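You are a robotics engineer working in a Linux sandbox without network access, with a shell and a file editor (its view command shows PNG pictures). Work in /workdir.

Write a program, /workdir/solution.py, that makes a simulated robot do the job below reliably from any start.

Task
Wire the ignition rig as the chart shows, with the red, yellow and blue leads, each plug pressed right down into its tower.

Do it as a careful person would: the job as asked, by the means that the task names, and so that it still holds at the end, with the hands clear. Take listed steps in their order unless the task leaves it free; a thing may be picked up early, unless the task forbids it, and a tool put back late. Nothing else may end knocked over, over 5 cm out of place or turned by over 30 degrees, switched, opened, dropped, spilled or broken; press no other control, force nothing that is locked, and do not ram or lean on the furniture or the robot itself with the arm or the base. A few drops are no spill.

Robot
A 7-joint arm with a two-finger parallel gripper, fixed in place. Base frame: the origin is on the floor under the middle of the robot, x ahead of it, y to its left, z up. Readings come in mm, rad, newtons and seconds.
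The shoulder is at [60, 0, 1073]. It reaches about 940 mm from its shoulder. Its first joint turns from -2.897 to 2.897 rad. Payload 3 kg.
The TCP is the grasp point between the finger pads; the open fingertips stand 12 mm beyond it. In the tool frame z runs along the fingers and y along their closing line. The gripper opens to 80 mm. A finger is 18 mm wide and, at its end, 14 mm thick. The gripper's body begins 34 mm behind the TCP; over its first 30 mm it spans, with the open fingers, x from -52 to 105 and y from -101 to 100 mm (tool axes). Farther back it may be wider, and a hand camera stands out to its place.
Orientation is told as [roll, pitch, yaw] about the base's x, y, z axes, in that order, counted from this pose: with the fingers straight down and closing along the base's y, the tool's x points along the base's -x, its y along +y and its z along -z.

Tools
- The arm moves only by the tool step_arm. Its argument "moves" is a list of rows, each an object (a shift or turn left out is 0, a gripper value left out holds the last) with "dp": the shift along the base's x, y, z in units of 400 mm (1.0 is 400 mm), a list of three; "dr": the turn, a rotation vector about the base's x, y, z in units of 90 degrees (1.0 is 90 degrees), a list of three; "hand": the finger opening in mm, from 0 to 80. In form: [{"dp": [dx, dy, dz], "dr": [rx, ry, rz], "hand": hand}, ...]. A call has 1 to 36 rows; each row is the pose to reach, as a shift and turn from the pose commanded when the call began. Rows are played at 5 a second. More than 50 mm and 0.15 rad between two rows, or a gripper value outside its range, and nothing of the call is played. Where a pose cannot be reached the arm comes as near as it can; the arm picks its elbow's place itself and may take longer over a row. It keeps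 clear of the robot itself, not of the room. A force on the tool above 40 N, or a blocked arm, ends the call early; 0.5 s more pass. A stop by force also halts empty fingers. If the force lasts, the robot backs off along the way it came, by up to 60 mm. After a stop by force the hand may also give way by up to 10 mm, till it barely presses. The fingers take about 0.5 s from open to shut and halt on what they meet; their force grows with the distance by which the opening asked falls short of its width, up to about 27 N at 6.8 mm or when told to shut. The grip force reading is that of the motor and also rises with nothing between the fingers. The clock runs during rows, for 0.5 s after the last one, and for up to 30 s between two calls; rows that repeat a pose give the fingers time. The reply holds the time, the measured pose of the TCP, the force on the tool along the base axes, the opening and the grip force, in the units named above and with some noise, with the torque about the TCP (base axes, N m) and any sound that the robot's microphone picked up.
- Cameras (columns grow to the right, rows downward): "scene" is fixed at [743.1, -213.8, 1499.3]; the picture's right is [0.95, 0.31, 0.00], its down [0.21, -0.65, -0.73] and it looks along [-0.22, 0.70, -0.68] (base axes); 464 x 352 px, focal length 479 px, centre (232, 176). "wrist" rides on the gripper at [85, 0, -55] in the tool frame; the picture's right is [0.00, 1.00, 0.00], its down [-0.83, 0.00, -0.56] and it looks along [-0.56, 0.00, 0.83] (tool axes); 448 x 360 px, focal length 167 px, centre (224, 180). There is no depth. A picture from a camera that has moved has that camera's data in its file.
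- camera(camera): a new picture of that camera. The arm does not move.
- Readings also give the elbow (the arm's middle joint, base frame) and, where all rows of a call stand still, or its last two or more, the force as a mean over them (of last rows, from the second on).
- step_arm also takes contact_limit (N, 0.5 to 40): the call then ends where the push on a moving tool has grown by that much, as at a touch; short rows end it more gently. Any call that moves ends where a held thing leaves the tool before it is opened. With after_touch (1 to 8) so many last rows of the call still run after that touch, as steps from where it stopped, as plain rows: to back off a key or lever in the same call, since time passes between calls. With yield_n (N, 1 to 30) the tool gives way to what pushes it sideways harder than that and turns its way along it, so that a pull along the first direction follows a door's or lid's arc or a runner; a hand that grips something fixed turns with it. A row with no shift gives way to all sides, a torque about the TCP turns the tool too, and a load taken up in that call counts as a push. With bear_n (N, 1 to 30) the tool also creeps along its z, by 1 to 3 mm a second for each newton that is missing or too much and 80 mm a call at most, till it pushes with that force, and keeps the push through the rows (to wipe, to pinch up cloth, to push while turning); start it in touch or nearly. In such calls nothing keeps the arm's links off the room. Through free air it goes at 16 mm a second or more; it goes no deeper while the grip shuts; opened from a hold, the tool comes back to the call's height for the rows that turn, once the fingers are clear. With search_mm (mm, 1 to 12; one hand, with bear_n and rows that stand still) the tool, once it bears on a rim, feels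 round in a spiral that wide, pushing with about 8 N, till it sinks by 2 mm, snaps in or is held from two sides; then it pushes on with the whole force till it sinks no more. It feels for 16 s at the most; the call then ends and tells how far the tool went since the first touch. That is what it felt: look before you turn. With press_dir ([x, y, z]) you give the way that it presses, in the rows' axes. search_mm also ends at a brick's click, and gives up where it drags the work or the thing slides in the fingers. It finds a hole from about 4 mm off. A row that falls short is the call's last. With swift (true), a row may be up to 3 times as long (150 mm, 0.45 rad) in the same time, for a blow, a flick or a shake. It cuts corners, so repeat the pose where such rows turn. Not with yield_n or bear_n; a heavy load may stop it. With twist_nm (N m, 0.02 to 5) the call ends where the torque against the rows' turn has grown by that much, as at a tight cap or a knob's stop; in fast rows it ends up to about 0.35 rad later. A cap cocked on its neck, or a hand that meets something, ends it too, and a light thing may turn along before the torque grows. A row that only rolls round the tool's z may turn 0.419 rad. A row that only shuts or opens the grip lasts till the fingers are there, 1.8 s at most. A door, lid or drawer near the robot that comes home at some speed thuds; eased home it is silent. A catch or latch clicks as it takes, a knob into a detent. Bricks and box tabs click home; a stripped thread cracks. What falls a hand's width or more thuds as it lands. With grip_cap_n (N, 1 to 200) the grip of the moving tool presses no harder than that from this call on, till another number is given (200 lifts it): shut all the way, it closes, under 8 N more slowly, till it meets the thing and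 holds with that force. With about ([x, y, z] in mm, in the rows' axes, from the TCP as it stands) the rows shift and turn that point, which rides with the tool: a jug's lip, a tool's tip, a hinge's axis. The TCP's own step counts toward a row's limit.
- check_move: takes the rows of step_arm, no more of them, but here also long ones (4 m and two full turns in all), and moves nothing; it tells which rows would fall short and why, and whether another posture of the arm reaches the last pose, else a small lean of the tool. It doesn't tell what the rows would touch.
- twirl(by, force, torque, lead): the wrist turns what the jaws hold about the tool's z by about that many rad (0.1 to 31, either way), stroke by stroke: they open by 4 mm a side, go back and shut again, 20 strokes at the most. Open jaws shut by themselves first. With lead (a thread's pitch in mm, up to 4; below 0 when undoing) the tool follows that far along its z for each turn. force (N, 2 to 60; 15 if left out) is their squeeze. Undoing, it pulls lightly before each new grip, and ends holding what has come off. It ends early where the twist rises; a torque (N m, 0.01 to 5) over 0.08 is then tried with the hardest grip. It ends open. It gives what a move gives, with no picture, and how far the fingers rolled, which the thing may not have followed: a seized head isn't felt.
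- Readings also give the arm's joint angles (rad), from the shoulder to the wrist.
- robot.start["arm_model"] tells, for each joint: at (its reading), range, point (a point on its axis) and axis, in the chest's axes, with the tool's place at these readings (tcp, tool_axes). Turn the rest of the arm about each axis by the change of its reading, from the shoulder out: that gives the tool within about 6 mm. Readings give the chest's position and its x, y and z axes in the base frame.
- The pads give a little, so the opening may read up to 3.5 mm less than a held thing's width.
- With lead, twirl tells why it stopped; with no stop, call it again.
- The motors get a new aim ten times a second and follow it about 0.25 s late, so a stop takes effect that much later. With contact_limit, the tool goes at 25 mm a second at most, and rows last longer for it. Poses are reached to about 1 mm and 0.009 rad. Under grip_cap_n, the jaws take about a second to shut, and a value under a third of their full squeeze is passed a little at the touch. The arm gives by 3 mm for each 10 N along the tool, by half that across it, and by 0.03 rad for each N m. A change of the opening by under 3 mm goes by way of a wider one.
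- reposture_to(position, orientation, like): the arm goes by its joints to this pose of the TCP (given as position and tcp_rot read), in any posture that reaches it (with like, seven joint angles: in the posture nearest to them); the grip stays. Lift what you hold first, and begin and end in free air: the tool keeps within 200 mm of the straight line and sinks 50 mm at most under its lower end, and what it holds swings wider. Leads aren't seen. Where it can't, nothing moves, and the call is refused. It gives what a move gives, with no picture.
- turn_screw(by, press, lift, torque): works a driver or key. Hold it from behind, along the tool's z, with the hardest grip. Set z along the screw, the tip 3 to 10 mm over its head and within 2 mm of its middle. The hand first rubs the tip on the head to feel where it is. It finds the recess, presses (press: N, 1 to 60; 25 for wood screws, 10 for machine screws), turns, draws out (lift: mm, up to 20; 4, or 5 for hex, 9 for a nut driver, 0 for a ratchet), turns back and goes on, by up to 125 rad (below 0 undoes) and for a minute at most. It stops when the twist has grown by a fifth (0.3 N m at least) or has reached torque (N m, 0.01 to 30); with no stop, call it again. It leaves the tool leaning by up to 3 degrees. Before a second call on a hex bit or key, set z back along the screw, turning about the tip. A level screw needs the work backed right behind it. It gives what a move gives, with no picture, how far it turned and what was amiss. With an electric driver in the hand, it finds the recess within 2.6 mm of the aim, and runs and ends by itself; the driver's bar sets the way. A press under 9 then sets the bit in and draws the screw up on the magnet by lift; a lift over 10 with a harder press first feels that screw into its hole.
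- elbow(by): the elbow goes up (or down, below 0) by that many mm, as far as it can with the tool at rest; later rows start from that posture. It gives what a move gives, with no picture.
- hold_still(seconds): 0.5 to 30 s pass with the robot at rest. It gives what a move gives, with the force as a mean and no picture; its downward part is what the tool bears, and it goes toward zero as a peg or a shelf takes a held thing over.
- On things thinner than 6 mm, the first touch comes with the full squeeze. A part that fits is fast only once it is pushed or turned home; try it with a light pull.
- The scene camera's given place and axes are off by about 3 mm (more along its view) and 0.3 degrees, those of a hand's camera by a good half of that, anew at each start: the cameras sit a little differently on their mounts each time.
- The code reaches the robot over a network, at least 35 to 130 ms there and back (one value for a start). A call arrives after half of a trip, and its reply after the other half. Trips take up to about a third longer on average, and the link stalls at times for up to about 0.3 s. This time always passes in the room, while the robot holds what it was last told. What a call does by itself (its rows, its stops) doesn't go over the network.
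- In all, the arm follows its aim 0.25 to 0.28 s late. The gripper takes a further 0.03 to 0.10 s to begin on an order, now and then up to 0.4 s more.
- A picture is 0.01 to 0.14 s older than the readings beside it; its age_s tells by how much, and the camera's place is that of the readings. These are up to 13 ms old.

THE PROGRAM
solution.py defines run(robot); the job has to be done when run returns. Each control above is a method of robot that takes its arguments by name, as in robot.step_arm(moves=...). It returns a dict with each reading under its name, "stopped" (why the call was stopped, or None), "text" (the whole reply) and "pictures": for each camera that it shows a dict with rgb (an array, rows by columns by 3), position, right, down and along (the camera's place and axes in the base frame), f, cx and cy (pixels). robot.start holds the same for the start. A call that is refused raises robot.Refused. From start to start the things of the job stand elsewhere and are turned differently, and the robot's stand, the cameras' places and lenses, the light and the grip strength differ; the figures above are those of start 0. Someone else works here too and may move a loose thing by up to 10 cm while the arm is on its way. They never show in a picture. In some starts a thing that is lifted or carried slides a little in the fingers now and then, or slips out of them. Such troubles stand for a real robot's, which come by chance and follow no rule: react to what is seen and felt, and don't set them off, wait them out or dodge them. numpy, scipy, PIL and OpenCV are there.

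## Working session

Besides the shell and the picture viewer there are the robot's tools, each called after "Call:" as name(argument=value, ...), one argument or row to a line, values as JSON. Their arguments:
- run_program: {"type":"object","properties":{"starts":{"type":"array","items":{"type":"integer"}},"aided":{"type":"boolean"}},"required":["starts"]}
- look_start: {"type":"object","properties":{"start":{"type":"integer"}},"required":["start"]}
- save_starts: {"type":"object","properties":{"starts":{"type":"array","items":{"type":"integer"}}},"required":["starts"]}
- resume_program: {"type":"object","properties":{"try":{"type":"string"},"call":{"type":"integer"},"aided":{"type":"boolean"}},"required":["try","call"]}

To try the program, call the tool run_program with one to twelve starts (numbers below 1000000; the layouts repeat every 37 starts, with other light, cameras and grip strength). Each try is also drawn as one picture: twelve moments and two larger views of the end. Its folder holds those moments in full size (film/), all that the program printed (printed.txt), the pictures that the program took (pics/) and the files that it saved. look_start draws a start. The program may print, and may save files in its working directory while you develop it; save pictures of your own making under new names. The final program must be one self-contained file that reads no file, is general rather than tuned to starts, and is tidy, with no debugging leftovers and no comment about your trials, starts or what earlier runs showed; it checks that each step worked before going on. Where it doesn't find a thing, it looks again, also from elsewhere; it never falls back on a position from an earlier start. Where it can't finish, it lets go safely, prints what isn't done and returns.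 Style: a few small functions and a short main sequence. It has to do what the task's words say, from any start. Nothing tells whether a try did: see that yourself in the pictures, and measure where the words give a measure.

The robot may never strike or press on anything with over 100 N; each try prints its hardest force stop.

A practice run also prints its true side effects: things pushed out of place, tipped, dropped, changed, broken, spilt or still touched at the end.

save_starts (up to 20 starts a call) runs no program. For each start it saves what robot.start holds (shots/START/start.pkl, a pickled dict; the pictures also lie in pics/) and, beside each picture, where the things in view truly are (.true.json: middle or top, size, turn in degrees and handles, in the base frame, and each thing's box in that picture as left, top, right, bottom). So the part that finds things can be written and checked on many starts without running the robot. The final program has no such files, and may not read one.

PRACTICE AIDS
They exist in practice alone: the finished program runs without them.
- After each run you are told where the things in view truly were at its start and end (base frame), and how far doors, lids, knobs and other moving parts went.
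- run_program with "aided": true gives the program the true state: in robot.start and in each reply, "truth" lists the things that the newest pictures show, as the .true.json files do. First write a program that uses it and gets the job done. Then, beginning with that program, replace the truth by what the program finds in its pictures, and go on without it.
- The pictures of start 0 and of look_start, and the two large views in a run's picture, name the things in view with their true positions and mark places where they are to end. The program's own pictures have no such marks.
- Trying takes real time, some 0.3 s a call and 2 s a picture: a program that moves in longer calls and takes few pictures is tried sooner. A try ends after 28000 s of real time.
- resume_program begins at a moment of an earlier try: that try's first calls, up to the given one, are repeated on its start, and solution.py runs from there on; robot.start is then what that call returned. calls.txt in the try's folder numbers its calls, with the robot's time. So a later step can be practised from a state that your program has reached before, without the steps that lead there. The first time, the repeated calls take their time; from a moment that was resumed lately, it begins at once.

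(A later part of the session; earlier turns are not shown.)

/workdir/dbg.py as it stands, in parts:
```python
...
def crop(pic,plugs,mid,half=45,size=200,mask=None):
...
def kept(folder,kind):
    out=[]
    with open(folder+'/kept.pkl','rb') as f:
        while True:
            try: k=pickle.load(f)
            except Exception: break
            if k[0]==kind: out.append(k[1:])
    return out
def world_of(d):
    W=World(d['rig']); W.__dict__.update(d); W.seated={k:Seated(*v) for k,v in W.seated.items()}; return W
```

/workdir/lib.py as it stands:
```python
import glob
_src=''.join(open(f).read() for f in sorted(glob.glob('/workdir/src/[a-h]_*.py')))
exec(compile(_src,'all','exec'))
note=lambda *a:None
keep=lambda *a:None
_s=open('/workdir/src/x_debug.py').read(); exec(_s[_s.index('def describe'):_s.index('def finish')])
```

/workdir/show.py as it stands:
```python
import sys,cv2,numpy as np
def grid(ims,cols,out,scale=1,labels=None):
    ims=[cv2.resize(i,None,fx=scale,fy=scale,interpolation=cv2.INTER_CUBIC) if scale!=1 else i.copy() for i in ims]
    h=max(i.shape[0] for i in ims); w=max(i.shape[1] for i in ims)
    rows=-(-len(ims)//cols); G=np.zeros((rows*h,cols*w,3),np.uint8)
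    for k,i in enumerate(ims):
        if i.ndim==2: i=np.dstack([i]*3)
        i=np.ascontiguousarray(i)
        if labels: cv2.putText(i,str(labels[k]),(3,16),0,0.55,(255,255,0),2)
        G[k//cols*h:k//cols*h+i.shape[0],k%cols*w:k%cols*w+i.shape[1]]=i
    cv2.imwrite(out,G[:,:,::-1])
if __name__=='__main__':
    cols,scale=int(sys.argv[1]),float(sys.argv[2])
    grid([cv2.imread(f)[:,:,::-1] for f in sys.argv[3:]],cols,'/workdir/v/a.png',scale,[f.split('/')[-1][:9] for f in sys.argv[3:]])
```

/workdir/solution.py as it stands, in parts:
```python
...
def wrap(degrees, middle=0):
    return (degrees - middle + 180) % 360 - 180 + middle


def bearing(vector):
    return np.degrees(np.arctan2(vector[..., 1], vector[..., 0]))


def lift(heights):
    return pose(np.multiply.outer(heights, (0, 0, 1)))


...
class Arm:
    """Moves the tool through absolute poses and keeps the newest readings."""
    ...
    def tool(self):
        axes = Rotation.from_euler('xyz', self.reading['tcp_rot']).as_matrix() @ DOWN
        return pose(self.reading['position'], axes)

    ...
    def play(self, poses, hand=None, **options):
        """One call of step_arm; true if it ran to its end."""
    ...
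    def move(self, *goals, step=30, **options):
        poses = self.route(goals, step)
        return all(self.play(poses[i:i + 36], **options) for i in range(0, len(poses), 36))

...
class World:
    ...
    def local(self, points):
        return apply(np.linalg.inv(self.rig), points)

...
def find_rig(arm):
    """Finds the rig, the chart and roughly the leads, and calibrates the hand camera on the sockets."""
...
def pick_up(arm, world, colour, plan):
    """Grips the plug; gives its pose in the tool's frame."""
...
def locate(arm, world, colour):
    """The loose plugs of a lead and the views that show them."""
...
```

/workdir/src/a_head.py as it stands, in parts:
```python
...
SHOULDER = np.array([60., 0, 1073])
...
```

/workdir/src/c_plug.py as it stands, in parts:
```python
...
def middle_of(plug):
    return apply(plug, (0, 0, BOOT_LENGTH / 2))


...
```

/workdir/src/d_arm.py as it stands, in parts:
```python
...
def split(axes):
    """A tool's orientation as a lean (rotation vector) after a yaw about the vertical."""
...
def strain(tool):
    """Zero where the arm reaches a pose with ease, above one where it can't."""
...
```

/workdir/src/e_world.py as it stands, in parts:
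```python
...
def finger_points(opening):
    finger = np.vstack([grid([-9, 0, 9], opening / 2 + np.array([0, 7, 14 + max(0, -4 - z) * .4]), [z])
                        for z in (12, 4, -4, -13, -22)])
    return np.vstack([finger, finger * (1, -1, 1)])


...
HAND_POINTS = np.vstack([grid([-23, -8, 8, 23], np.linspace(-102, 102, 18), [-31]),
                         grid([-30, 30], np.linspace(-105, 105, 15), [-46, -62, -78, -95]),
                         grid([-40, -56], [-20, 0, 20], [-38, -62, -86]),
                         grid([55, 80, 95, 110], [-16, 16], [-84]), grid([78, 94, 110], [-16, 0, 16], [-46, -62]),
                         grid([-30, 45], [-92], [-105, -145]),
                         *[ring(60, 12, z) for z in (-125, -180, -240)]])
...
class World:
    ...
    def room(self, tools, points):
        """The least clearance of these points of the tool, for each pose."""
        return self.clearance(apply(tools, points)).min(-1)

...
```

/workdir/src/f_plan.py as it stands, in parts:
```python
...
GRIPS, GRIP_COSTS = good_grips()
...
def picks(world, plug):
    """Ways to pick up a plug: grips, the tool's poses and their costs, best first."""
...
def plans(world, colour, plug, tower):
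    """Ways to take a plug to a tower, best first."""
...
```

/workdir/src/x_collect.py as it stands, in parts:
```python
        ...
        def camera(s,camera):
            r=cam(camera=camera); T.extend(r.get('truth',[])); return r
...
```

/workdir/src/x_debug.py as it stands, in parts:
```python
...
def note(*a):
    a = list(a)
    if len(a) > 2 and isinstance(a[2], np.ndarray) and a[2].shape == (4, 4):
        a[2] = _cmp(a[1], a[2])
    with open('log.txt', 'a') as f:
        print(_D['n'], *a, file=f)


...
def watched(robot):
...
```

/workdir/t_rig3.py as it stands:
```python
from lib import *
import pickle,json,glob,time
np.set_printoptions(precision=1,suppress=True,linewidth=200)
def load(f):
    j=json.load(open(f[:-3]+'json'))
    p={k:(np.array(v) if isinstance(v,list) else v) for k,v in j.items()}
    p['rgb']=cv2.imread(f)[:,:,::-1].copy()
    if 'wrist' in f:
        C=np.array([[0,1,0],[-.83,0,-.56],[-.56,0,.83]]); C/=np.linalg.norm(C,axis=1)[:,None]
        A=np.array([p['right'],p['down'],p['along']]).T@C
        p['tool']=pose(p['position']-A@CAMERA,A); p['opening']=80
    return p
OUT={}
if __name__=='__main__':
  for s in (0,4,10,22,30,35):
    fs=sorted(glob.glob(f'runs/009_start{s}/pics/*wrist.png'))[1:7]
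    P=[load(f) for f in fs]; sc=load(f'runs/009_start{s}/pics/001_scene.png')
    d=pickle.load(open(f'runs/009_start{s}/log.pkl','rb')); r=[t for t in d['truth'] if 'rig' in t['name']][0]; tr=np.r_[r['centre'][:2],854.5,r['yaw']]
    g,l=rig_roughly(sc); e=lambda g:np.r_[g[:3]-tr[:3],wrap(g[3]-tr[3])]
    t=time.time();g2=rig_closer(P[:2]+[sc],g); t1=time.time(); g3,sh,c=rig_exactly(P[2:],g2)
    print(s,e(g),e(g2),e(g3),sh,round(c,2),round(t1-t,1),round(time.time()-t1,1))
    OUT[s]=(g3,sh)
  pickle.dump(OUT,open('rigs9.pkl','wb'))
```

Call:
run_program(
  starts=[8,9,11,16,24,27],
  aided=true,
)

```text
start 8: the program ran to its end; ended at 560 s after 284 calls; force stops 0; side effects: none; picture: runs/011_start8/film.png
truly, at the start (base frame, mm): red lead middle [361.0, 632.0, 774.0]; red plug middle [386.0, 707.0, 778.0], turned 154.0 degrees; red plug middle [494.0, 629.0, 765.0], turned -148.0 degrees; yellow lead middle [409.0, 370.0, 770.0]; yellow plug middle [407.0, 459.0, 782.0], turned -134.0 degrees; yellow plug middle [515.0, 304.0, 776.0], turned 109.0 degrees; blue lead middle [707.0, 207.0, 765.0]; blue plug middle [733.0, 343.0, 778.0], turned -148.0 degrees; blue plug middle [781.0, 198.0, 762.0], turned -74.0 degrees; ignition board middle [474.0, 421.0, 756.0], turned -44.0 degrees; ignition rig middle [526.0, 475.0, 804.0], turned -44.0 degrees
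truly, at the end (base frame, mm): red lead middle [481.0, 547.0, 797.0]; red plug middle [518.0, 489.0, 864.0], turned 43.0 degrees; red plug middle [381.0, 651.0, 774.0], turned -79.0 degrees; yellow lead middle [567.0, 414.0, 850.0]; yellow plug middle [496.0, 507.0, 865.0], turned -7.0 degrees; yellow plug middle [556.0, 316.0, 777.0], turned 103.0 degrees; blue lead middle [562.0, 363.0, 827.0]; blue plug middle [538.0, 460.0, 864.0], turned -86.0 degrees; blue plug middle [610.0, 390.0, 864.0], turned -178.0 degrees; ignition rig middle [526.0, 475.0, 804.0], turned -44.0 degrees; ignition board middle [474.0, 421.0, 756.0], turned -44.0 degrees; wiring chart middle [724.0, 650.0, 873.0], turned -53.0 degrees
seated 4 clock 560.1 calls 284 real 450

start 9: the program ran to its end; ended at 584 s after 316 calls; force stops 0; side effects: none; picture: runs/011_start9/film.png
truly, at the start (base frame, mm): red lead middle [464.0, 619.0, 779.0]; red plug middle [469.0, 713.0, 765.0], turned -23.0 degrees; red plug middle [484.0, 648.0, 779.0], turned -35.0 degrees; yellow lead middle [527.0, 367.0, 769.0]; yellow plug middle [479.0, 467.0, 782.0], turned -130.0 degrees; yellow plug middle [607.0, 278.0, 776.0], turned 47.0 degrees; blue lead middle [771.0, 307.0, 770.0]; blue plug middle [794.0, 347.0, 779.0], turned 151.0 degrees; blue plug middle [894.0, 248.0, 765.0], turned 110.0 degrees; ignition board middle [549.0, 433.0, 756.0], turned -40.0 degrees; ignition rig middle [597.0, 490.0, 804.0], turned -40.0 degrees
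truly, at the end (base frame, mm): red lead middle [642.0, 520.0, 830.0]; red plug middle [625.0, 587.0, 759.0], turned 30.0 degrees; red plug middle [587.0, 505.0, 864.0], turned 61.0 degrees; yellow lead middle [492.0, 421.0, 807.0]; yellow plug middle [405.0, 382.0, 767.0], turned -39.0 degrees; yellow plug middle [556.0, 520.0, 864.0], turned -178.0 degrees; blue lead middle [782.0, 407.0, 813.0]; blue plug middle [613.0, 481.0, 864.0], turned -1.0 degrees; blue plug middle [919.0, 302.0, 750.0], turned 114.0 degrees; lid middle [1170.0, 562.0, 913.0], turned -45.0 degrees; ignition rig middle [597.0, 490.0, 804.0], turned -40.0 degrees; ear defenders middle [1241.0, 407.0, 781.0], turned -65.0 degrees
seated 3 clock 583.6 calls 316 real 503

start 11: the program ran to its end; ended at 499 s after 276 calls; force stops 0; side effects: none; picture: runs/011_start11/film.png
truly, at the start (base frame, mm): red lead middle [206.0, 583.0, 769.0]; red plug middle [103.0, 700.0, 764.0], turned -95.0 degrees; red plug middle [285.0, 610.0, 778.0], turned -19.0 degrees; yellow lead middle [269.0, 311.0, 772.0]; yellow plug middle [196.0, 416.0, 778.0], turned -97.0 degrees; yellow plug middle [393.0, 317.0, 782.0], turned -131.0 degrees; blue lead middle [649.0, 356.0, 772.0]; blue plug middle [622.0, 269.0, 775.0], turned 23.0 degrees; ignition rig middle [398.0, 437.0, 804.0], turned -41.0 degrees; ignition board middle [349.0, 381.0, 756.0], turned -41.0 degrees
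truly, at the end (base frame, mm): red lead middle [324.0, 541.0, 795.0]; red plug middle [164.0, 633.0, 765.0], turned -11.0 degrees; red plug middle [388.0, 452.0, 864.0], turned 69.0 degrees; yellow lead middle [326.0, 342.0, 806.0]; yellow plug middle [201.0, 388.0, 765.0], turned -54.0 degrees; yellow plug middle [456.0, 380.0, 864.0], turned -149.0 degrees; blue lead middle [523.0, 475.0, 871.0]; blue plug middle [522.0, 447.0, 762.0], turned -20.0 degrees; blue plug middle [414.0, 427.0, 864.0], turned 2.0 degrees; ignition rig middle [398.0, 437.0, 804.0], turned -41.0 degrees; wiring chart middle [676.0, 551.0, 873.0], turned -34.0 degrees; ignition board middle [349.0, 381.0, 756.0], turned -41.0 degrees
seated 3 clock 499.1 calls 276 real 435

start 16: the program ran to its end; ended at 523 s after 278 calls; force stops 0; side effects: none; picture: runs/011_start16/film.png
truly, at the start (base frame, mm): red lead middle [271.0, 571.0, 763.0]; red plug middle [276.0, 580.0, 775.0], turned 85.0 degrees; red plug middle [406.0, 533.0, 778.0], turned -177.0 degrees; yellow lead middle [404.0, 258.0, 769.0]; yellow plug middle [328.0, 368.0, 777.0], turned -133.0 degrees; yellow plug middle [541.0, 220.0, 777.0], turned -133.0 degrees; blue lead middle [708.0, 196.0, 769.0]; blue plug middle [700.0, 282.0, 778.0], turned -176.0 degrees; blue plug middle [754.0, 239.0, 778.0], turned -26.0 degrees; ignition rig middle [536.0, 378.0, 804.0], turned -41.0 degrees; ignition board middle [487.0, 321.0, 756.0], turned -41.0 degrees
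truly, at the end (base frame, mm): red lead middle [445.0, 424.0, 817.0]; red plug middle [460.0, 418.0, 807.0], turned 63.0 degrees; red plug middle [520.0, 385.0, 864.0], turned -150.0 degrees; yellow lead middle [378.0, 463.0, 817.0]; yellow plug middle [322.0, 414.0, 778.0], turned 147.0 degrees; yellow plug middle [496.0, 409.0, 864.0], turned 172.0 degrees; blue lead middle [604.0, 276.0, 837.0]; blue plug middle [683.0, 284.0, 792.0], turned -141.0 degrees; blue plug middle [552.0, 368.0, 864.0], turned -2.0 degrees; ignition rig middle [536.0, 377.0, 804.0], turned -40.0 degrees; wiring chart middle [734.0, 561.0, 873.0], turned -50.0 degrees; ignition board middle [487.0, 321.0, 756.0], turned -41.0 degrees
seated 3 clock 522.9 calls 278 real 466

start 24: the program ran to its end; ended at 665 s after 356 calls; force stops 0; side effects: none; picture: runs/011_start24/film.png
truly, at the start (base frame, mm): red lead middle [387.0, 467.0, 772.0]; red plug middle [392.0, 546.0, 778.0], turned -175.0 degrees; red plug middle [474.0, 506.0, 778.0], turned -52.0 degrees; yellow lead middle [453.0, 222.0, 770.0]; yellow plug middle [404.0, 318.0, 782.0], turned -138.0 degrees; yellow plug middle [535.0, 143.0, 776.0], turned 38.0 degrees; blue lead middle [771.0, 80.0, 765.0]; blue plug middle [726.0, 182.0, 778.0], turned -125.0 degrees; blue plug middle [792.0, 126.0, 778.0], turned -11.0 degrees; ignition rig middle [524.0, 323.0, 804.0], turned -49.0 degrees; ignition board middle [467.0, 274.0, 756.0], turned -49.0 degrees
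truly, at the end (base frame, mm): red lead middle [541.0, 494.0, 816.0]; red plug middle [452.0, 561.0, 764.0], turned 21.0 degrees; red plug middle [513.0, 339.0, 864.0], turned 95.0 degrees; yellow lead middle [518.0, 277.0, 857.0]; yellow plug middle [573.0, 259.0, 864.0], turned -160.0 degrees; yellow plug middle [489.0, 359.0, 864.0], turned 177.0 degrees; blue lead middle [579.0, 232.0, 854.0]; blue plug middle [599.0, 232.0, 870.0], turned 175.0 degrees; blue plug middle [538.0, 312.0, 864.0], turned 11.0 degrees; ignition rig middle [524.0, 323.0, 804.0], turned -49.0 degrees; ignition board middle [467.0, 274.0, 756.0], turned -49.0 degrees; wiring chart middle [631.0, 592.0, 873.0], turned -51.0 degrees
seated 4 clock 664.8 calls 356 real 552

start 27: the program ran to its end; ended at 681 s after 331 calls; force stops 0; side effects: none; picture: runs/011_start27/film.png
truly, at the start (base frame, mm): red lead middle [215.0, 641.0, 775.0]; red plug middle [176.0, 701.0, 778.0], turned -107.0 degrees; red plug middle [295.0, 685.0, 778.0], turned 113.0 degrees; yellow lead middle [328.0, 326.0, 773.0]; yellow plug middle [247.0, 424.0, 778.0], turned -36.0 degrees; yellow plug middle [426.0, 350.0, 782.0], turned -134.0 degrees; blue lead middle [578.0, 254.0, 767.0]; blue plug middle [539.0, 308.0, 778.0], turned 44.0 degrees; blue plug middle [678.0, 246.0, 776.0], turned 149.0 degrees; ignition board middle [386.0, 416.0, 756.0], turned -45.0 degrees; ignition rig middle [439.0, 469.0, 804.0], turned -45.0 degrees
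truly, at the end (base frame, mm): red lead middle [353.0, 482.0, 835.0]; red plug middle [357.0, 543.0, 864.0], turned -123.0 degrees; red plug middle [427.0, 485.0, 864.0], turned 92.0 degrees; yellow lead middle [355.0, 410.0, 803.0]; yellow plug middle [405.0, 504.0, 863.0], turned -104.0 degrees; yellow plug middle [425.0, 352.0, 783.0], turned 173.0 degrees; blue lead middle [534.0, 387.0, 822.0]; blue plug middle [564.0, 330.0, 763.0], turned -156.0 degrees; blue plug middle [449.0, 454.0, 864.0], turned -84.0 degrees; ignition rig middle [439.0, 469.0, 804.0], turned -45.0 degrees; ignition board middle [386.0, 416.0, 756.0], turned -45.0 degrees; wiring chart middle [613.0, 690.0, 873.0], turned -47.0 degrees
seated 3 clock 681.0 calls 331 real 607
```

```bash
cd /workdir; for s in 8 9 11; do echo == $s; grep -vE "cand|! in row .*(limit|it sank)|close|check every|pre " runs/011_start$s/log.txt | cut -c1-150 | awk '/check/{c++; if(c>1)next} !/check/{c=0} {print}'; done
```

```text
== 8
19 rig [526.3 473.8 854.4 315.7] [ 0.4  1.5 -0.1] 0.85 0.73
31 options [3.1, 3.0]
41 plan distributor centre cost 3.4 from [-258.   71.  -70.] tcp [ 0.  0. 22.] spin -180 lean 0 picklean 3 outlet 90 turn 253
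48 shut 15.2 [-0.6 -0.4  0.6]
52 hold red err [-0.5 -0.3 -1.2] yaw+2 tilt 0/1 15.1
53 touch [-0.2 -0.3 12.2] [-0.  1. -0.]
54 search [ 0.3  0.9 -0.7] [-1.  0.  0.]
68 options [None]
77 TROUBLE no way to grip the plug
89 options [None]
98 TROUBLE no way to grip the plug
110 options [2.6, 3.2]
120 plan distributor 1 cost 2.6 from [-75. -90. -66.] tcp [ 0.  0. 22.] spin -180 lean 0 picklean 2 outlet 50 turn 139
126 shut 15.1 [-1.3  0.6  0.4]
130 hold yellow err [-0.5  0.5  5.7] yaw+12 tilt 0/1 14.7
131 touch [ 0.5 -1.5 20. ] [-1. -0.  1.]
132 search [-0.6  0.5  6.1] [ 0. -0.  1.]
146 options [None]
155 TROUBLE no way to grip the plug
203 options [None]
212 TROUBLE no way to grip the plug
224 options [14.8, 2.1]
234 plan distributor 2 cost 2.1 from [241.  54. -70.] tcp [ 0.  0. 22.] spin -180 lean 0 picklean 1 outlet -40 turn 65
240 shut 15.4 [-0.2  0.6 -0.4]
243 hold blue err [ 0.1 -1.6  9.3] yaw-0 tilt 0/1 14.7
244 touch [ 0.2  0.3 21.3] [-0. -1.  0.]
245 search [ 0.5 -0.1  9.2] [ 0. -0.  0.]
259 options [0.7]
269 plan tester 2 cost 0.7 from [362. -39. -82.] tcp [ 0.  0. 17.] spin 0 lean 15 picklean 13 outlet -130 turn -9
275 shut 15.3 [ 0.  -0.4  0.8]
278 hold blue err [-1.2  0.1  0.7] yaw+4 tilt 0/1 15.2
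279 touch [ 0.4 -0.2 12.2] [ 0. -0.  0.]
280 search [ 0.5 -0.9 -0.2] [0. 1. 0.]
== 9
19 rig [596.6 488.9 854.5 319.9] [0.1 0.8 2.5] 0.89 0.61
31 options [0.7, 13.5]
41 check would fall short: row 33, 34 (row 33: the arm is stretched; short by 18.0 mm and 0.209 rad; another posture of the arm reaches the last pose)
43 plan distributor centre cost 0.9 from [-193.   48.  -69.] tcp [ 0.  0. 22.] spin 0 lean 0 picklean 4 outlet 110 turn 104
50 shut 15.3 [-0.6  0.3  0.1]
53 hold red err [-0.1  0.5  2.2] yaw+4 tilt 0/7 15.3
54 touch [ 0.3 -0.7 14.7] [-1. -1.  1.]
55 search [4.2 0.2 5. ] [-0.  0. -0.]
69 options [None, 0.1]
79 plan distributor centre cost 0.1 from [-16.   1.  21.] tcp [ 0.  0. 22.] spin 0 lean 15 picklean 12 outlet 100 turn -7
85 shut 15.6 [ 0.   0.4 -0. ]
88 hold red err [-0.  -0.9  0.7] yaw-1 tilt 0/1 15.5
89 touch [-0.7 -0.1 11.6] [ 0. -3.  0.]
90 search [1.7 0.4 0.1] [ 1. -0.  1.]
104 options [None]
113 TROUBLE no way to grip the plug
125 options [None]
134 TROUBLE no way to grip the plug
146 options [3.9, 3.6]
156 plan distributor 1 cost 3.2 from [ 150. -156.  -71.] tcp [ 0.  0. 22.] spin 0 lean 15 picklean 13 outlet -140 turn 136
162 shut 15.5 [-0.5  0.4 -0.2]
166 hold yellow err [ 1.  -0.2  0.5] yaw-2 tilt 0/1 15.4
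167 touch [-1.1  0.1 12. ] [-0.  1.  0.]
168 search [-1.3 -1.5 -0.6] [ 1. -1.  1.]
182 options [1.4]
192 check would fall short: row 33 (row 33: the arm is stretched; short by 5.0 mm and 0.035 rad; another posture of the arm reaches the last pose)
202 TROUBLE out of reach
214 options [1.4]
224 check would fall short: row 33 (row 33: the arm is stretched; short by 5.0 mm and 0.035 rad; another posture of the arm reaches the last pose)
228 plan tester 1 cost 1.7 from [-75. -92. -65.] tcp [ 0.  0. 17.] spin -180 lean 0 picklean 5 outlet 70 turn 145
234 shut 15.3 [-0.5 -0.6  0.6]
235    ! in row 5: the held thing left the tool [] [-1.  0. -0.]
235 carry stopped in row 5: the held thing left the tool; the commanded pose is now the measured one [-1.1, 0.3, -0.3]
236 TROUBLE the lead caught on something
248 options [None, 7.2]
258 plan distributor 2 cost 7.8 from [249.  18. -69.] tcp [ 0.  0. 22.] spin -180 lean 0 picklean 14 outlet 40 turn 211
264 shut 15.5 [ 0.4 -0.1  0.8]
268 hold blue err [-1.2  0.7 -1.6] yaw+1 tilt 0/1 15.4
269 touch [-0.2 -1.2 12.1] [ 1. -1.  0.]
270 search [-0.3  1.7 -1.9] [ 1.  1. -0.]
284 options [None]
293 TROUBLE no way to grip the plug
305 options [None]
314 TROUBLE no way to grip the plug
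== 11
19 rig [398.6 436.3 854.3 318.7] [-0.4  0.6 -1.6] 0.85 0.73
31 options [1.5, 0.4]
41 plan distributor centre cost 0.4 from [-203.   55.  -69.] tcp [ 0.  0. 22.] spin 0 lean 15 picklean 14 outlet 110 turn 86
48 shut 15.3 [ 0.3 -0.7 -0.2]
51 hold red err [0.2 1.  0.3] yaw-0 tilt 0/1 15.3
52 touch [ 1.1 -0.   5.2] [ 0.  3. -1.]
53 search [ 1.5  0.5 -0.3] [-0. -0.  2.]
67 options [None]
76 TROUBLE no way to grip the plug
88 options [None]
97 TROUBLE no way to grip the plug
109 options [2.6, 1.6]
119 check would fall short: row 36 (row 36: joint 1 at its end (1 is at the shoulder); short by 11.0 mm and 0.0 rad; another posture of the arm reache
129 TROUBLE out of reach
141 options [1.6, 2.6]
151 check would fall short: row 36 (row 36: joint 1 at its end (1 is at the shoulder); short by 11.0 mm and 0.0 rad; another posture of the arm reache
161 TROUBLE out of reach
173 options [0.7, 1.1]
183 plan tester 1 cost 0.7 from [ 75. -89. -66.] tcp [ 0.  0. 22.] spin 0 lean 15 picklean 16 outlet -110 turn -18
190 shut 15.1 [-0.1 -0.4  0.6]
193 hold yellow err [-0.3 -0.3 -0.6] yaw-1 tilt 0/1 15.1
194 touch [ 0.6 -0.9 11.8] [ 1. -0.  1.]
195 search [-0.  -0.5 -0.8] [-0.  2.  1.]
209 options [None, 6.7]
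219 plan distributor 2 cost 6.4 from [281.  17. -73.] tcp [ 0.  0. 30.] spin 0 lean 0 picklean 19 outlet 40 turn -22
225 shut 16.7 [-0.7  1.9 -1.1]
228 hold blue err [-0.3 -0.2 -1.5] yaw-1 tilt 0/2 14.9
229 touch [ 0.5 -0.6  4.2] [ 1.  1. -2.]
230 search [-2.6  1.  -1.9] [-0. -2.  0.]
244 options [None]
253 TROUBLE no way to grip the plug
255    !  ['out of reach, approached as far as the arm can: row 3 (row 3: joint 1 at its end (1 is at the shoulder); short by 4.0 mm and 0.035 rad)'] 
264    !  ['out of reach, approached as far as the arm can: row 4 (row 4: joint 1 at its end (1 is at the shoulder); short by 5.0 mm and 0.07 rad)'] [
265 options [None]
274 TROUBLE no way to grip the plug
```

```bash
cd /workdir; for s in 16 24 27; do echo == $s; grep -vE "cand|! in row .*(limit|it sank)|close|check every|pre |shut 15|no way|touch \[" runs/011_start$s/log.txt | cut -c1-130 | awk '/check/{c++; if(c>1)next} !/check/{c=0} {print}'; done; cat > t_none.py <<'E'
from dbg import *
import sys
from t_rig3 import load
ims=[];labs=[];C=[]
for f in sorted(glob.glob(sys.argv[1])):
    last=None
    for n,d,truth in kept(f,'plan'):
        W=world_of(d['world']); plug=d['plug']; col=d['colour']
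        if last is not None and np.linalg.norm(last-plug[:3,3])<3: continue
        last=plug[:3,3]
        if next(plans(W,col,plug,d['tower']),None): continue
        T=plug@GRIPS; up=T[:,2,2]<-.45; st=strain(T)<1; fi=W.room(T,finger_points(28))>1; h=W.room(T,HAND_POINTS)>2
        L=np.linalg.inv(W.rig)@plug
        print(len(ims),f[14:],n,col[:3],middle_of(L).round(),'z',L[:3,2].round(1),'x',L[:3,0].round(1),'dist',round(np.linalg.norm(plug[:2,3]-SHOULDER[:2])),'up',up.sum(),'st',(up&st).sum(),'f',(up&fi).sum(),'h',(up&h).sum(),'fh',(up&fi&h).sum(),'picks',len(picks(W,plug)[0]))
        p=load([x for x in sorted(glob.glob(f+'/pics/*wrist.png')) if int(x.split('/')[-1][:3])<=n+1][-5])
        ims.append(crop(p,[plug],middle_of(plug),170,330)); labs.append(len(labs))
G(ims,4,'v/a.png',labels=labs)
E
python3 t_none.py 'runs/011*'
```

```text
== 16
19 rig [535.7 377.9 854.7 319.4] [-1.4  0.1  0.9] 0.86 0.69
31 options [3.2, 0.7]
41 plan distributor centre cost 0.7 from [-198.   35.  -70.] tcp [ 0.  0. 22.] spin 0 lean 30 picklean 35 outlet -110 turn 26
50 hold red err [-1.3 -1.4 -0.2] yaw+1 tilt 0/0 15.3
52 search [ 1.1  0.  -0.7] [ 0.  1. -0.]
66 options [None]
76 check would fall short: row 34 (row 34: the arm is stretched; short by 8.0 mm and 0.105 rad; another posture of the arm reaches
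79 plan coil cost 28.0 from [-127.  -74.  -85.] tcp [-2.  7.  9.] spin -255 lean 90 picklean 29 outlet 60 turn -118
85 TROUBLE the fingers met something beside the plug
97 options [25.2]
107 check would fall short: row 32, 33, 34 (row 32: the arm is stretched; short by 4.0 mm and 0.07 rad; another posture of the arm
108 plan coil cost 22.4 from [-132.  -72.  -85.] tcp [-2.  7.  9.] spin -255 lean 75 picklean 13 outlet 50 turn -120
118 hold red err [ 0.  -0.5 -3.7] yaw-23 tilt 0/4 15.0
120 search [-0.2 -1.   1.7] [1. 2. 1.]
134 options [2.2, 2.7]
144 plan distributor 1 cost 2.2 from [ 107. -115.  -70.] tcp [ 0.  0. 22.] spin -180 lean 15 picklean 3 outlet -150 turn -57
153 hold yellow err [-0.6  0.4 -0.4] yaw-3 tilt 0/1 15.3
155 search [ 0.2  0.6 -1. ] [-0.  0. -0.]
169 options [None]
190 options [None]
211 options [4.5, 1.2]
221 plan distributor 2 cost 1.2 from [252.  36. -70.] tcp [ 0.  0. 26.] spin 0 lean 0 picklean 8 outlet 40 turn 24
230 hold blue err [-0.6  0.4  0.2] yaw+1 tilt 0/1 15.1
232 search [ 0.4 -0.2 -0.6] [-0.  0.  0.]
246 options [None]
267 options [None]
== 24
19 rig [522.5 320.6 851.8 310.9] [0.4 0.1 0.3] 0.8 0.22
43 options [10.4]
53 plan distributor centre cost 10.5 from [-178.   85.  -67.] tcp [ 0.  0. 17.] spin -165 lean 30 picklean 27 outlet 140 turn -219
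63 hold red err [ 0.3 -2.2 -0.2] yaw-3 tilt 0/4 15.0
65 search [-0.9 -2.1  3.2] [-1. -1.  2.]
139 options [None]
160 options [None]
181 options [1.1, 3.3]
191 plan distributor 1 cost 1.1 from [ 140. -107.  -68.] tcp [ 0.  0. 22.] spin 0 lean 15 picklean 3 outlet -140 turn 140
201 hold yellow err [-1.3  0.4 -0.8] yaw-4 tilt 0/1 15.4
203 search [-0.5 -2.8  1.4] [1. 1. 2.]
217 options [1.3]
227 plan tester 1 cost 1.3 from [-76. -91. -63.] tcp [ 0.  0. 22.] spin -180 lean 15 picklean 21 outlet -110 turn -36
236 hold yellow err [-1.8 -0.9 -0.2] yaw+1 tilt 0/1 15.1
238 search [-0.6 -1.5  1.5] [-0.  1.  1.]
252 options [0.5]
262 plan distributor 2 cost 0.5 from [317.  78. -69.] tcp [ 0.  0. 22.] spin 0 lean 15 picklean 15 outlet 40 turn 3
271 hold blue err [-1.4  0.2 -1.5] yaw-1 tilt 0/2 15.3
273 search [0.1 2.3 0.6] [-0.  2. -1.]
287 options [16.6]
297 check 21, 22, 23, 24, 25, 26, 27, 28, 29, 30, 31, 32, 33, 34, 35, 36 (row 14: joint 1, 3, 4 at its end (1 is at the shoulder);
299 plan tester 2 cost 21.4 from [191.  53. -78.] tcp [-5.  5.  5.] spin -225 lean 90 picklean 33 outlet -130 turn 47
308 hold blue err [-1.4  0.3  0.5] yaw+3 tilt 0/4 14.9
310 search [ 0.5 -4.4  6. ] [-0. -1. -0.]
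336 options [0.2]
346 plan tester 2 cost 0.2 from [119.   1.  21.] tcp [ 0.  0. 22.] spin 0 lean 15 picklean 14 outlet 120 turn -101
353 carry stopped in row 2: the force on the tool changed by as much as was asked; the commanded pose now lies on the row's line, 
354 TROUBLE the lead caught on something
== 27
19 rig [438.  469.  854.9 315.1] [ 0.7  0.2 -2. ] 0.77 0.71
31 options [0.4, 1.4]
41 plan distributor centre cost 0.4 from [-249.   51.  -70.] tcp [ 0.  0. 22.] spin 0 lean 0 picklean 8 outlet -110 turn 92
50 hold red err [-1.5 -0.2  1.3] yaw-2 tilt 0/5 15.4
52 search [1.9 0.6 0.6] [ 1.  1. -1.]
66 options [13.5]
76 plan coil cost 13.1 from [ -89. -130.  -77.] tcp [-1.  5. 10.] spin -255 lean 45 picklean 10 outlet -80 turn -51
82 shut 14.9 [-0.3  0.5  0.2]
85 hold red err [-0.5  0.5  0.5] yaw-4 tilt 0/3 14.8
87 search [ 0.9 -0.6  4.7] [ 0.  0. -1.]
101 options [0.3]
111 plan coil cost 0.3 from [-112.   -2.   21.] tcp [ 0.  0. 22.] spin 0 lean 15 picklean 18 outlet -80 turn -1
118 shut 14.9 [0.2 0.1 0.4]
121 hold red err [-0.9 -0.1 -0.2] yaw-2 tilt 0/1 14.9
123 search [ 0.8  1.1 -0.6] [-0.  0. -1.]
137 options [2.6, 4.6]
147 plan distributor 1 cost 2.6 from [-106. -168.  -70.] tcp [ 0.  0. 22.] spin -180 lean 0 picklean 2 outlet -50 turn -61
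156 hold yellow err [ 0.7  0.3 -0.1] yaw+1 tilt 0/0 15.1
158 search [-7.8  3.  14.8] [-0. -1.  5.]
172 options [6.4, 12.1]
182 plan distributor 1 cost 6.8 from [ 77. -90. -65.] tcp [ 0.  0. 22.] spin 0 lean 0 picklean 14 outlet -150 turn -9
188 shut 16.2 [-0.   1.9  1.4]
189 carry stopped in row 1: the force on the tool changed by as much as was asked; the commanded pose now lies on the row's line, 
190 TROUBLE the lead caught on something
202 options [3.3, 6.9]
212 plan tester 1 cost 3.7 from [ 77. -90. -65.] tcp [ 0.  0. 22.] spin 0 lean 15 picklean 20 outlet -120 turn 22
218 shut 16.2 [0.1 1.4 0.6]
219 carry stopped in row 1: the force on the tool changed by as much as was asked; the commanded pose now lies on the row's line, 
220 TROUBLE the lead caught on something
232 options [3.3, 11.7]
242 plan tester 1 cost 3.3 from [ 77. -90. -64.] tcp [ 0.  0. 22.] spin 0 lean 15 picklean 21 outlet -110 turn 31
248 shut 16.8 [1.  1.4 0. ]
249 carry stopped in row 1: the force on the tool changed by as much as was asked; the commanded pose now lies on the row's line, 
250 TROUBLE the lead caught on something
262 options [2.2, 1.5]
272 plan distributor 2 cost 1.5 from [328.  16. -72.] tcp [ 0.  0. 22.] spin -180 lean 15 picklean 19 outlet -40 turn 127
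283 hold blue err [-0.3 -1.5  0.2] yaw-1 tilt 1/2 15.1
285 search [ 1.5  0.4 -1.1] [-0.  1. -0.]
299 options [None]
320 options [None]
0 11 76 red [-306.  -15.  -91.] z [ 0.5 -0.9 -0.2] x [ 0.9  0.5 -0. ] dist 652 up 310 st 310 f 0 h 82 fh 0 picks 0
1 11 253 blu [ 82.  82. -92.] z [-0.3 -0.8  0.5] x [0.6 0.3 0.8] dist 649 up 438 st 384 f 4 h 0 fh 0 picks 0
2 16 178 yel [-181. -111.  -81.] z [ 0.2  0.1 -1. ] x [-1.  -0.1 -0.2] dist 489 up 71 st 71 f 63 h 0 fh 0 picks 0
3 16 255 blu [167.  30. -61.] z [-0.8  0.5 -0.4] x [-0.1 -0.8 -0.6] dist 686 up 351 st 192 f 133 h 9 fh 9 picks 0
4 24 148 red [-234.  101.  -94.] z [-0.1 -0.2 -1. ] x [ 0.4  0.9 -0.2] dist 686 up 63 st 63 f 52 h 0 fh 0 picks 0
5 24 169 red [-236.  102.  -92.] z [ 0.  -0.2 -1. ] x [ 0.5  0.9 -0.2] dist 688 up 62 st 62 f 57 h 0 fh 0 picks 0
6 27 308 blu [194.  -9. -88.] z [ 0.8 -0.4  0.4] x [-0.3 -0.9 -0.3] dist 608 up 639 st 402 f 0 h 11 fh 0 picks 0
7 8 77 red [-228.   32.  -84.] z [ 0.4  0.7 -0.6] x [ 0.8 -0.6 -0.1] dist 723 up 182 st 54 f 10 h 7 fh 4 picks 0
8 8 155 yel [150. -95. -83.] z [ 0.5  0.5 -0.7] x [-0.8  0.6 -0.2] dist 580 up 176 st 157 f 117 h 0 fh 0 picks 0
9 9 113 red [-48.  88. -96.] z [-0.7 -0.4  0.6] x [0.2 0.6 0.7] dist 817 up 438 st 131 f 3 h 0 fh 0 picks 0
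10 9 293 blu [ 374.   68. -101.] z [0.3 0.9 0.3] x [-0.9  0.4 -0.2] dist 901 up 455 st 0 f 0 h 101 fh 0 picks 0
```

View /workdir/v/a.png

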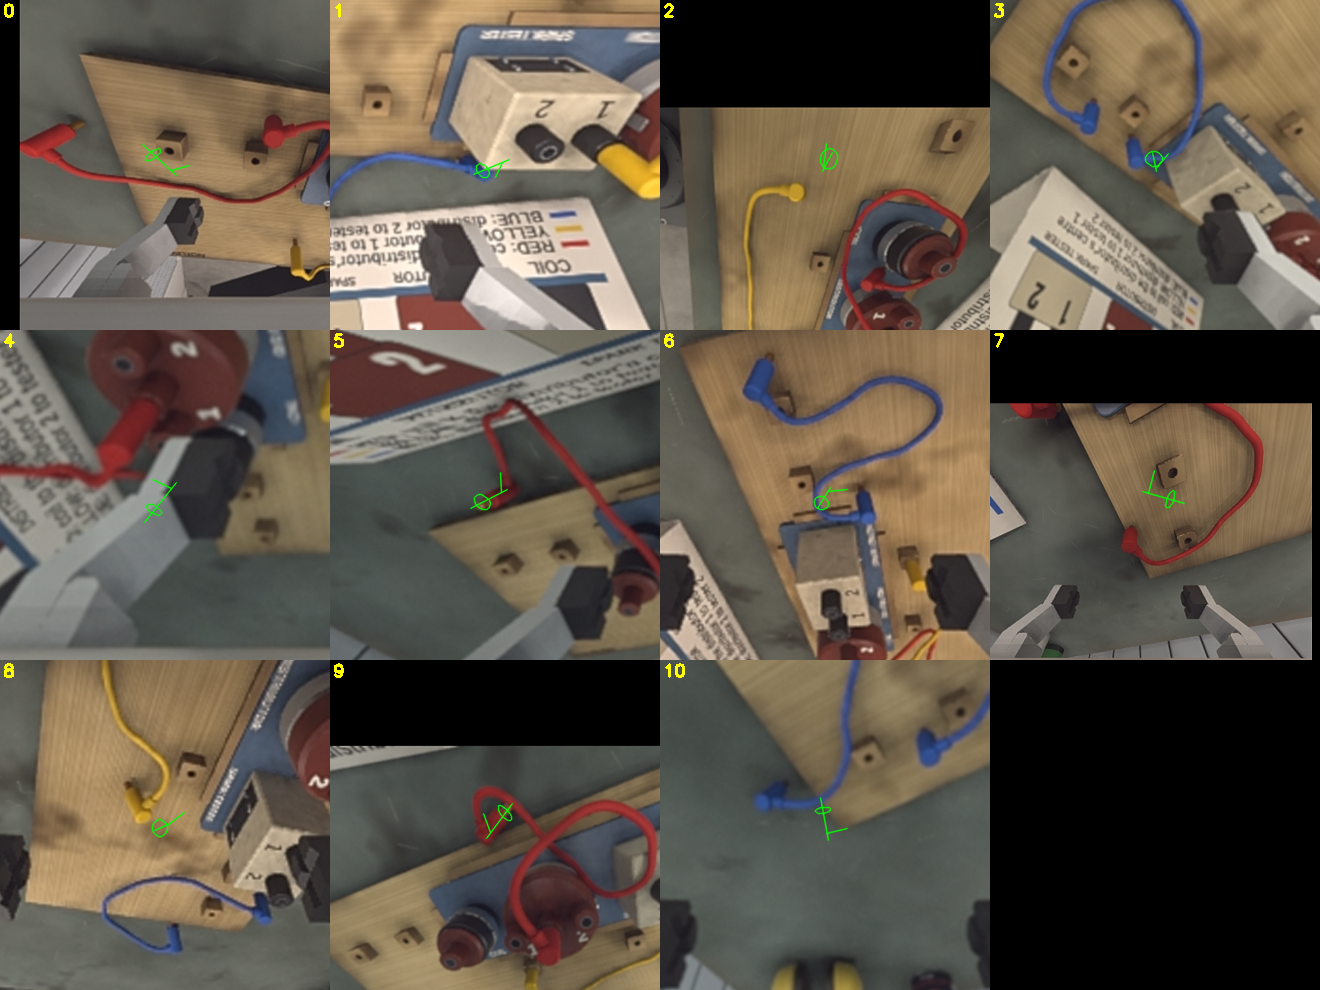

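```bash
cd /workdir; python3 - <<'E'
from dbg import *
n,d,truth=kept('runs/011_start16','hand')[0]
for t in truth:
    if t['name']=='red lead': print(t)
E
ls runs/011_start16/film | head -20; ls runs/011_start16/pics/*png | head -24 | xargs -n1 basename | tr '\n' ' '
```

```text
{'name': 'red lead', 'centre': [383.0, 368.0, 821.0], 'corners': [[498.0, 375.0, 902.0], [510.0, 382.0, 903.0], [344.0, 424.0, 758.0], [319.0, 347.0, 803.0]], 'top_z': 903.0}
00_0s.png
01_20s.png
02_43s.png
03_72s.png
04_113s.png
05_138s.png
06_171s.png
07_208s.png
08_268s.png
09_354s.png
10_423s.png
11_523s.png
000_scene.png 000_wrist.png 001_scene.png 004_wrist.png 008_wrist.png 012_wrist.png 015_wrist.png 019_wrist.png 023_wrist.png 027_wrist.png 031_wrist.png 034_wrist.png 038_wrist.png 042_wrist.png 046_wrist.png 050_wrist.png 055_wrist.png 062_wrist.png 071_wrist.png 074_wrist.png 078_wrist.png 081_wrist.png 085_wrist.png 089_wrist.png 
```

View /workdir/runs/011_start16/film.png

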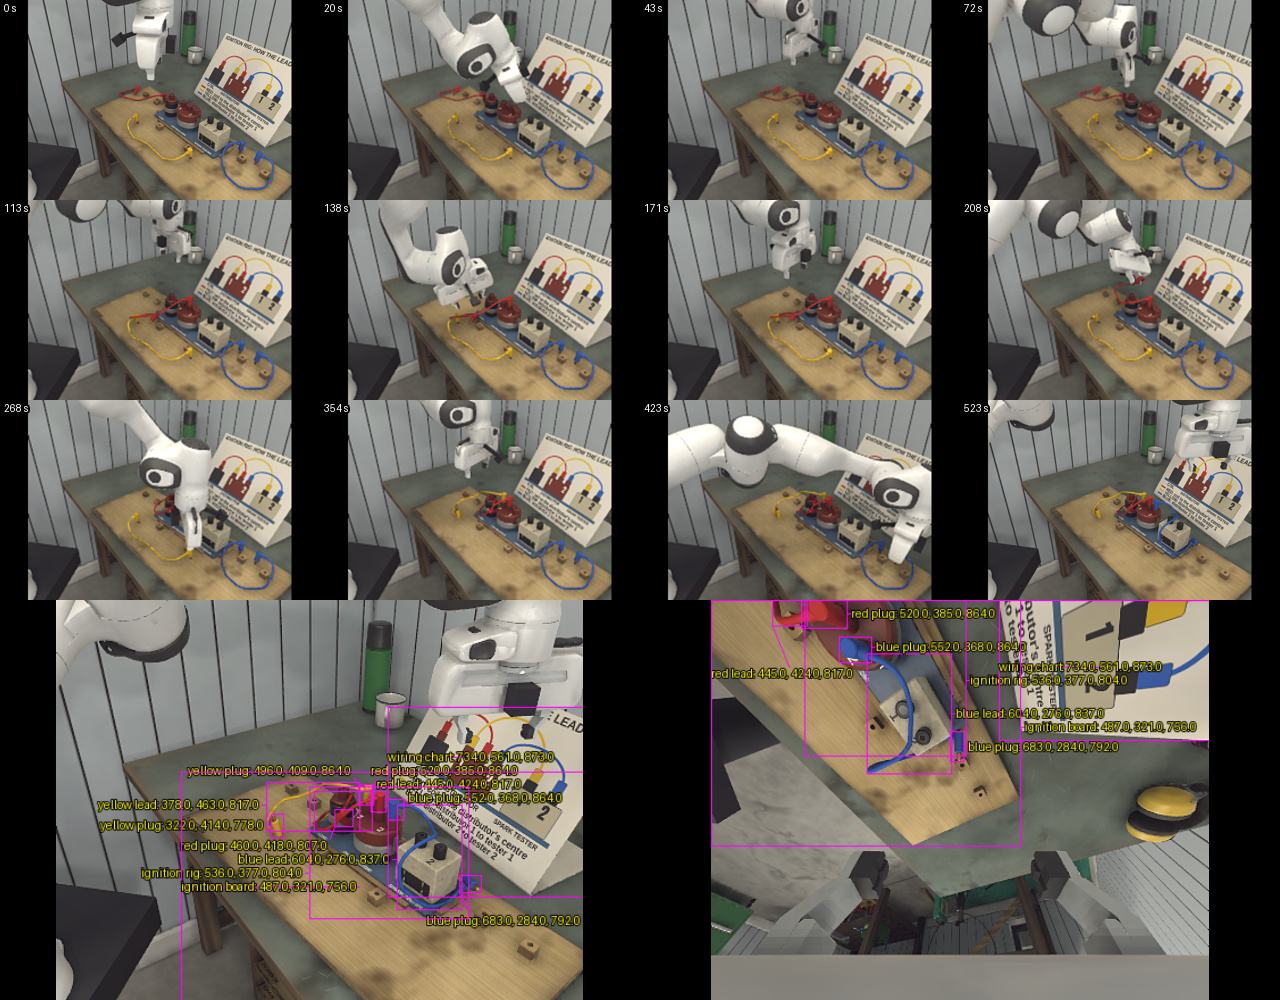

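```bash
cd /workdir; cat > src/y_exp1.py <<'E'


def run(robot):
    robot = watched(robot)
    arm = Arm(robot)
    world = find_rig(arm)
    colour='blue'
    plugs, views = locate(arm, world, colour)
    best = [next(plans(world, colour, plug, 'tester 2'), None) for plug in plugs]
    plan = min([b for b in best if b], key=lambda p: p.cost)
    hold = pick_up(arm, world, colour, plan)
    def shot(what):
        r = robot.camera(camera='scene')
        P = [t for t in r['truth'] if t['name'] == colour + ' plug']
        P.sort(key=lambda t: np.linalg.norm(t['centre'] - arm.tool[:3, 3]))
        note(what, [(world.local(t['centre']).round().tolist(), round(wrap(t['yaw'] - bearing(world.rig[:3, 0]))), t['tilt']) for t in P], np.round(arm.reading['wrist_force'], 1), arm.reading['moment'])
    shot('held')
    base = arm.aim
    for h in (40, 100, 170, 260, 360):
        arm.move(lift(h) @ base, step=15); shot(h)
    robot.hold_still(seconds=8); shot('waited')
    for h in (260, 170, 100, 40, 3):
        arm.move(lift(h) @ base, step=15); shot(h)
    arm.play([arm.aim] * 3, hand=40); shot('open')
E
cat src/[a-h]_*.py src/x_debug.py src/y_exp1.py > solution.py
```

```text
(no output)
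```

Call:
run_program(
  starts=[16,27],
  aided=true,
)

```text
start 16: the program ran to its end; ended at 91 s after 62 calls; force stops 0; side effects: none; picture: runs/012_start16/film.png
truly, at the start (base frame, mm): red lead middle [271.0, 571.0, 763.0]; red plug middle [276.0, 580.0, 775.0], turned 85.0 degrees; red plug middle [406.0, 533.0, 778.0], turned -177.0 degrees; yellow lead middle [404.0, 258.0, 769.0]; yellow plug middle [328.0, 368.0, 777.0], turned -133.0 degrees; yellow plug middle [541.0, 220.0, 777.0], turned -133.0 degrees; blue lead middle [708.0, 196.0, 769.0]; blue plug middle [700.0, 282.0, 778.0], turned -176.0 degrees; blue plug middle [754.0, 239.0, 778.0], turned -26.0 degrees; ignition rig middle [536.0, 378.0, 804.0], turned -41.0 degrees; ignition board middle [487.0, 321.0, 756.0], turned -41.0 degrees
truly, at the end (base frame, mm): red lead middle [271.0, 571.0, 763.0]; red plug middle [276.0, 580.0, 775.0], turned 85.0 degrees; red plug middle [406.0, 533.0, 778.0], turned -177.0 degrees; yellow lead middle [404.0, 257.0, 768.0]; yellow plug middle [326.0, 368.0, 777.0], turned -131.0 degrees; yellow plug middle [541.0, 217.0, 776.0], turned -135.0 degrees; blue lead middle [744.0, 164.0, 767.0]; blue plug middle [731.0, 209.0, 763.0], turned 179.0 degrees; blue plug middle [763.0, 237.0, 774.0], turned -14.0 degrees; ignition rig middle [536.0, 378.0, 804.0], turned -41.0 degrees; ignition board middle [487.0, 321.0, 756.0], turned -41.0 degrees; wiring chart middle [734.0, 561.0, 873.0], turned -50.0 degrees

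start 27: the program ran to its end; ended at 101 s after 62 calls; force stops 0; side effects: ign blue b is still touched; picture: runs/012_start27/film.png
truly, at the start (base frame, mm): red lead middle [215.0, 641.0, 775.0]; red plug middle [176.0, 701.0, 778.0], turned -107.0 degrees; red plug middle [295.0, 685.0, 778.0], turned 113.0 degrees; yellow lead middle [328.0, 326.0, 773.0]; yellow plug middle [247.0, 424.0, 778.0], turned -36.0 degrees; yellow plug middle [426.0, 350.0, 782.0], turned -134.0 degrees; blue lead middle [578.0, 254.0, 767.0]; blue plug middle [539.0, 308.0, 778.0], turned 44.0 degrees; blue plug middle [678.0, 246.0, 776.0], turned 149.0 degrees; ignition board middle [386.0, 416.0, 756.0], turned -45.0 degrees; ignition rig middle [439.0, 469.0, 804.0], turned -45.0 degrees
truly, at the end (base frame, mm): red lead middle [215.0, 641.0, 775.0]; red plug middle [176.0, 701.0, 778.0], turned -107.0 degrees; red plug middle [295.0, 685.0, 778.0], turned 113.0 degrees; yellow lead middle [328.0, 326.0, 773.0]; yellow plug middle [247.0, 424.0, 778.0], turned -36.0 degrees; yellow plug middle [426.0, 350.0, 782.0], turned -134.0 degrees; blue lead middle [610.0, 214.0, 768.0]; blue plug middle [590.0, 254.0, 763.0], turned 39.0 degrees; blue plug middle [684.0, 246.0, 772.0], turned -180.0 degrees; ignition rig middle [439.0, 469.0, 804.0], turned -45.0 degrees; ignition board middle [386.0, 416.0, 756.0], turned -45.0 degrees; wiring chart middle [613.0, 690.0, 873.0], turned -47.0 degrees
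```

```bash
cd /workdir; for s in 16 27; do grep -vE "cand|rig|pre|shut" runs/012_start$s/log.txt | cut -c1-170; done; python3 - <<'E'
import glob,cv2
from show import grid
ims=[]
for s,box in ((16,(260,90,464,340)),(27,(150,70,354,320))):
    fs=sorted(glob.glob(f'runs/012_start{s}/pics/*scene.png'))[2:]
    for k in (0,2,3,4,5,8,12): im=cv2.imread(fs[k])[:,:,::-1]; ims.append(im[box[1]:box[3],box[0]:box[2]])
grid(ims[:4]+ims[7:11]+ims[4:7]+ims[:1]+ims[11:],4,'v/a.png',1.5)
E
```

```text
38 held [([256.0, 37.0, -77.0], 15, 10), ([187.0, 34.0, -77.0], -135, 2)] [ 0.1  0.3 -0.2] [0.01, 0.0, -0.01]
40 40 [([256.0, 37.0, -36.0], 15, 10), ([198.0, 31.0, -77.0], -136, 1)] [0.6 0.4 0.1] [0.01, 0.03, 0.05]
42 100 [([257.0, 36.0, 23.0], 15, 10), ([181.0, 34.0, -84.0], -117, 47)] [-0.3 -0.5 -0.2] [-0.03, 0.01, 0.04]
44 170 [([258.0, 37.0, 92.0], 15, 10), ([180.0, 27.0, -91.0], -78, 69)] [-0.2 -0.4 -0.1] [0.02, 0.0, 0.01]
46 260 [([258.0, 37.0, 183.0], 15, 10), ([200.0, 21.0, -92.0], -39, 92)] [ 0.6 -0.2 -1.5] [0.02, -0.01, -0.03]
47    !  ['out of reach, approached as far as the arm can: row 4 (row 4: the arm is stretched; short by 9.0 mm and 0.0 rad)'] [ 0.  1. -0.]
48 360 [([255.0, 35.0, 234.0], 15, 10), ([259.0, 5.0, -67.0], -25, 102)] [ 0.5  0.9 -0.5] [0.05, -0.01, 0.0]
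50 waited [([255.0, 35.0, 234.0], 15, 10), ([266.0, -1.0, -64.0], -24, 101)] [ 0.5  0.9 -0.5] [0.05, -0.01, 0.0]
52 260 [([256.0, 37.0, 182.0], 15, 10), ([260.0, -9.0, -91.0], -33, 93)] [ 0.2 -0.3 -0.2] [0.06, 0.0, -0.01]
54 170 [([255.0, 37.0, 91.0], 15, 10), ([261.0, -10.0, -93.0], -82, 82)] [ 0.   0.5 -0.2] [0.01, -0.04, 0.04]
56 100 [([256.0, 38.0, 20.0], 15, 10), ([260.0, -7.0, -91.0], -104, 71)] [-0.6 -0.9 -0.1] [0.07, 0.0, 0.01]
58 40 [([255.0, 36.0, -40.0], 15, 10), ([260.0, -0.0, -90.0], -126, 68)] [ 0.1 -0.4  0.1] [0.01, -0.02, -0.03]
60 3 [([256.0, 38.0, -77.0], 15, 10), ([261.0, 2.0, -91.0], -138, 71)] [ 0.1 -0.4 -1.1] [0.0, 0.01, 0.03]
62 open [([264.0, 41.0, -81.0], 27, 32), ([258.0, -1.0, -92.0], -140, 74)] [ 1.1  1.4 -1.1] [0.0, 0.02, -0.01]
38 held [([328.0, 11.0, -79.0], -166, 21), ([185.0, -42.0, -77.0], 89, 7)] [ 0.2 -0.6  0. ] [0.04, 0.02, -0.01]
40 40 [([328.0, 11.0, -39.0], -166, 21), ([178.0, -40.0, -78.0], 89, 24)] [-0.1  0.1 -0.6] [0.01, 0.01, 0.01]
42 100 [([329.0, 12.0, 21.0], -166, 21), ([169.0, -33.0, -87.0], 79, 58)] [ 0.8 -0.6 -0.5] [-0.01, 0.0, 0.01]
44 170 [([328.0, 11.0, 91.0], -166, 21), ([226.0, -43.0, -93.0], 115, 90)] [ 0.6 -0.1 -0.8] [0.02, 0.0, 0.01]
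46 260 [([328.0, 11.0, 181.0], -166, 21), ([243.0, -49.0, -35.0], 109, 94)] [ 0.3  0.8 -0.8] [-0.01, -0.03, 0.01]
48 360 [([328.0, 11.0, 281.0], -166, 21), ([239.0, -50.0, 64.0], 110, 93)] [ 0.   0.1 -0.7] [0.0, -0.05, 0.01]
50 waited [([328.0, 11.0, 281.0], -166, 21), ([263.0, -47.0, 54.0], 110, 102)] [ 0.   0.1 -0.7] [0.0, -0.05, 0.01]
52 260 [([328.0, 11.0, 181.0], -166, 21), ([264.0, -45.0, -45.0], 111, 102)] [-0.4  0.7  0.2] [0.02, -0.04, 0.02]
54 170 [([329.0, 12.0, 92.0], -166, 21), ([262.0, -46.0, -94.0], 108, 90)] [-0.1  0.2 -0.4] [-0.02, -0.03, -0.01]
56 100 [([328.0, 11.0, 21.0], -166, 21), ([262.0, -45.0, -94.0], 105, 90)] [-0.1  0.3  0.4] [0.02, 0.01, 0.01]
58 40 [([328.0, 11.0, -39.0], -166, 21), ([261.0, -43.0, -94.0], 94, 90)] [ 1.3  0.4 -0.1] [-0.01, 0.0, 0.02]
60 3 [([329.0, 12.0, -76.0], -166, 21), ([263.0, -44.0, -91.0], 94, 74)] [-0.4  0.  -0.2] [0.01, 0.02, 0.03]
62 open [([332.0, 16.0, -83.0], -135, 43), ([259.0, -45.0, -92.0], 84, 74)] [ 0.6 -0.4 -0.9] [0.0, 0.02, 0.01]
```

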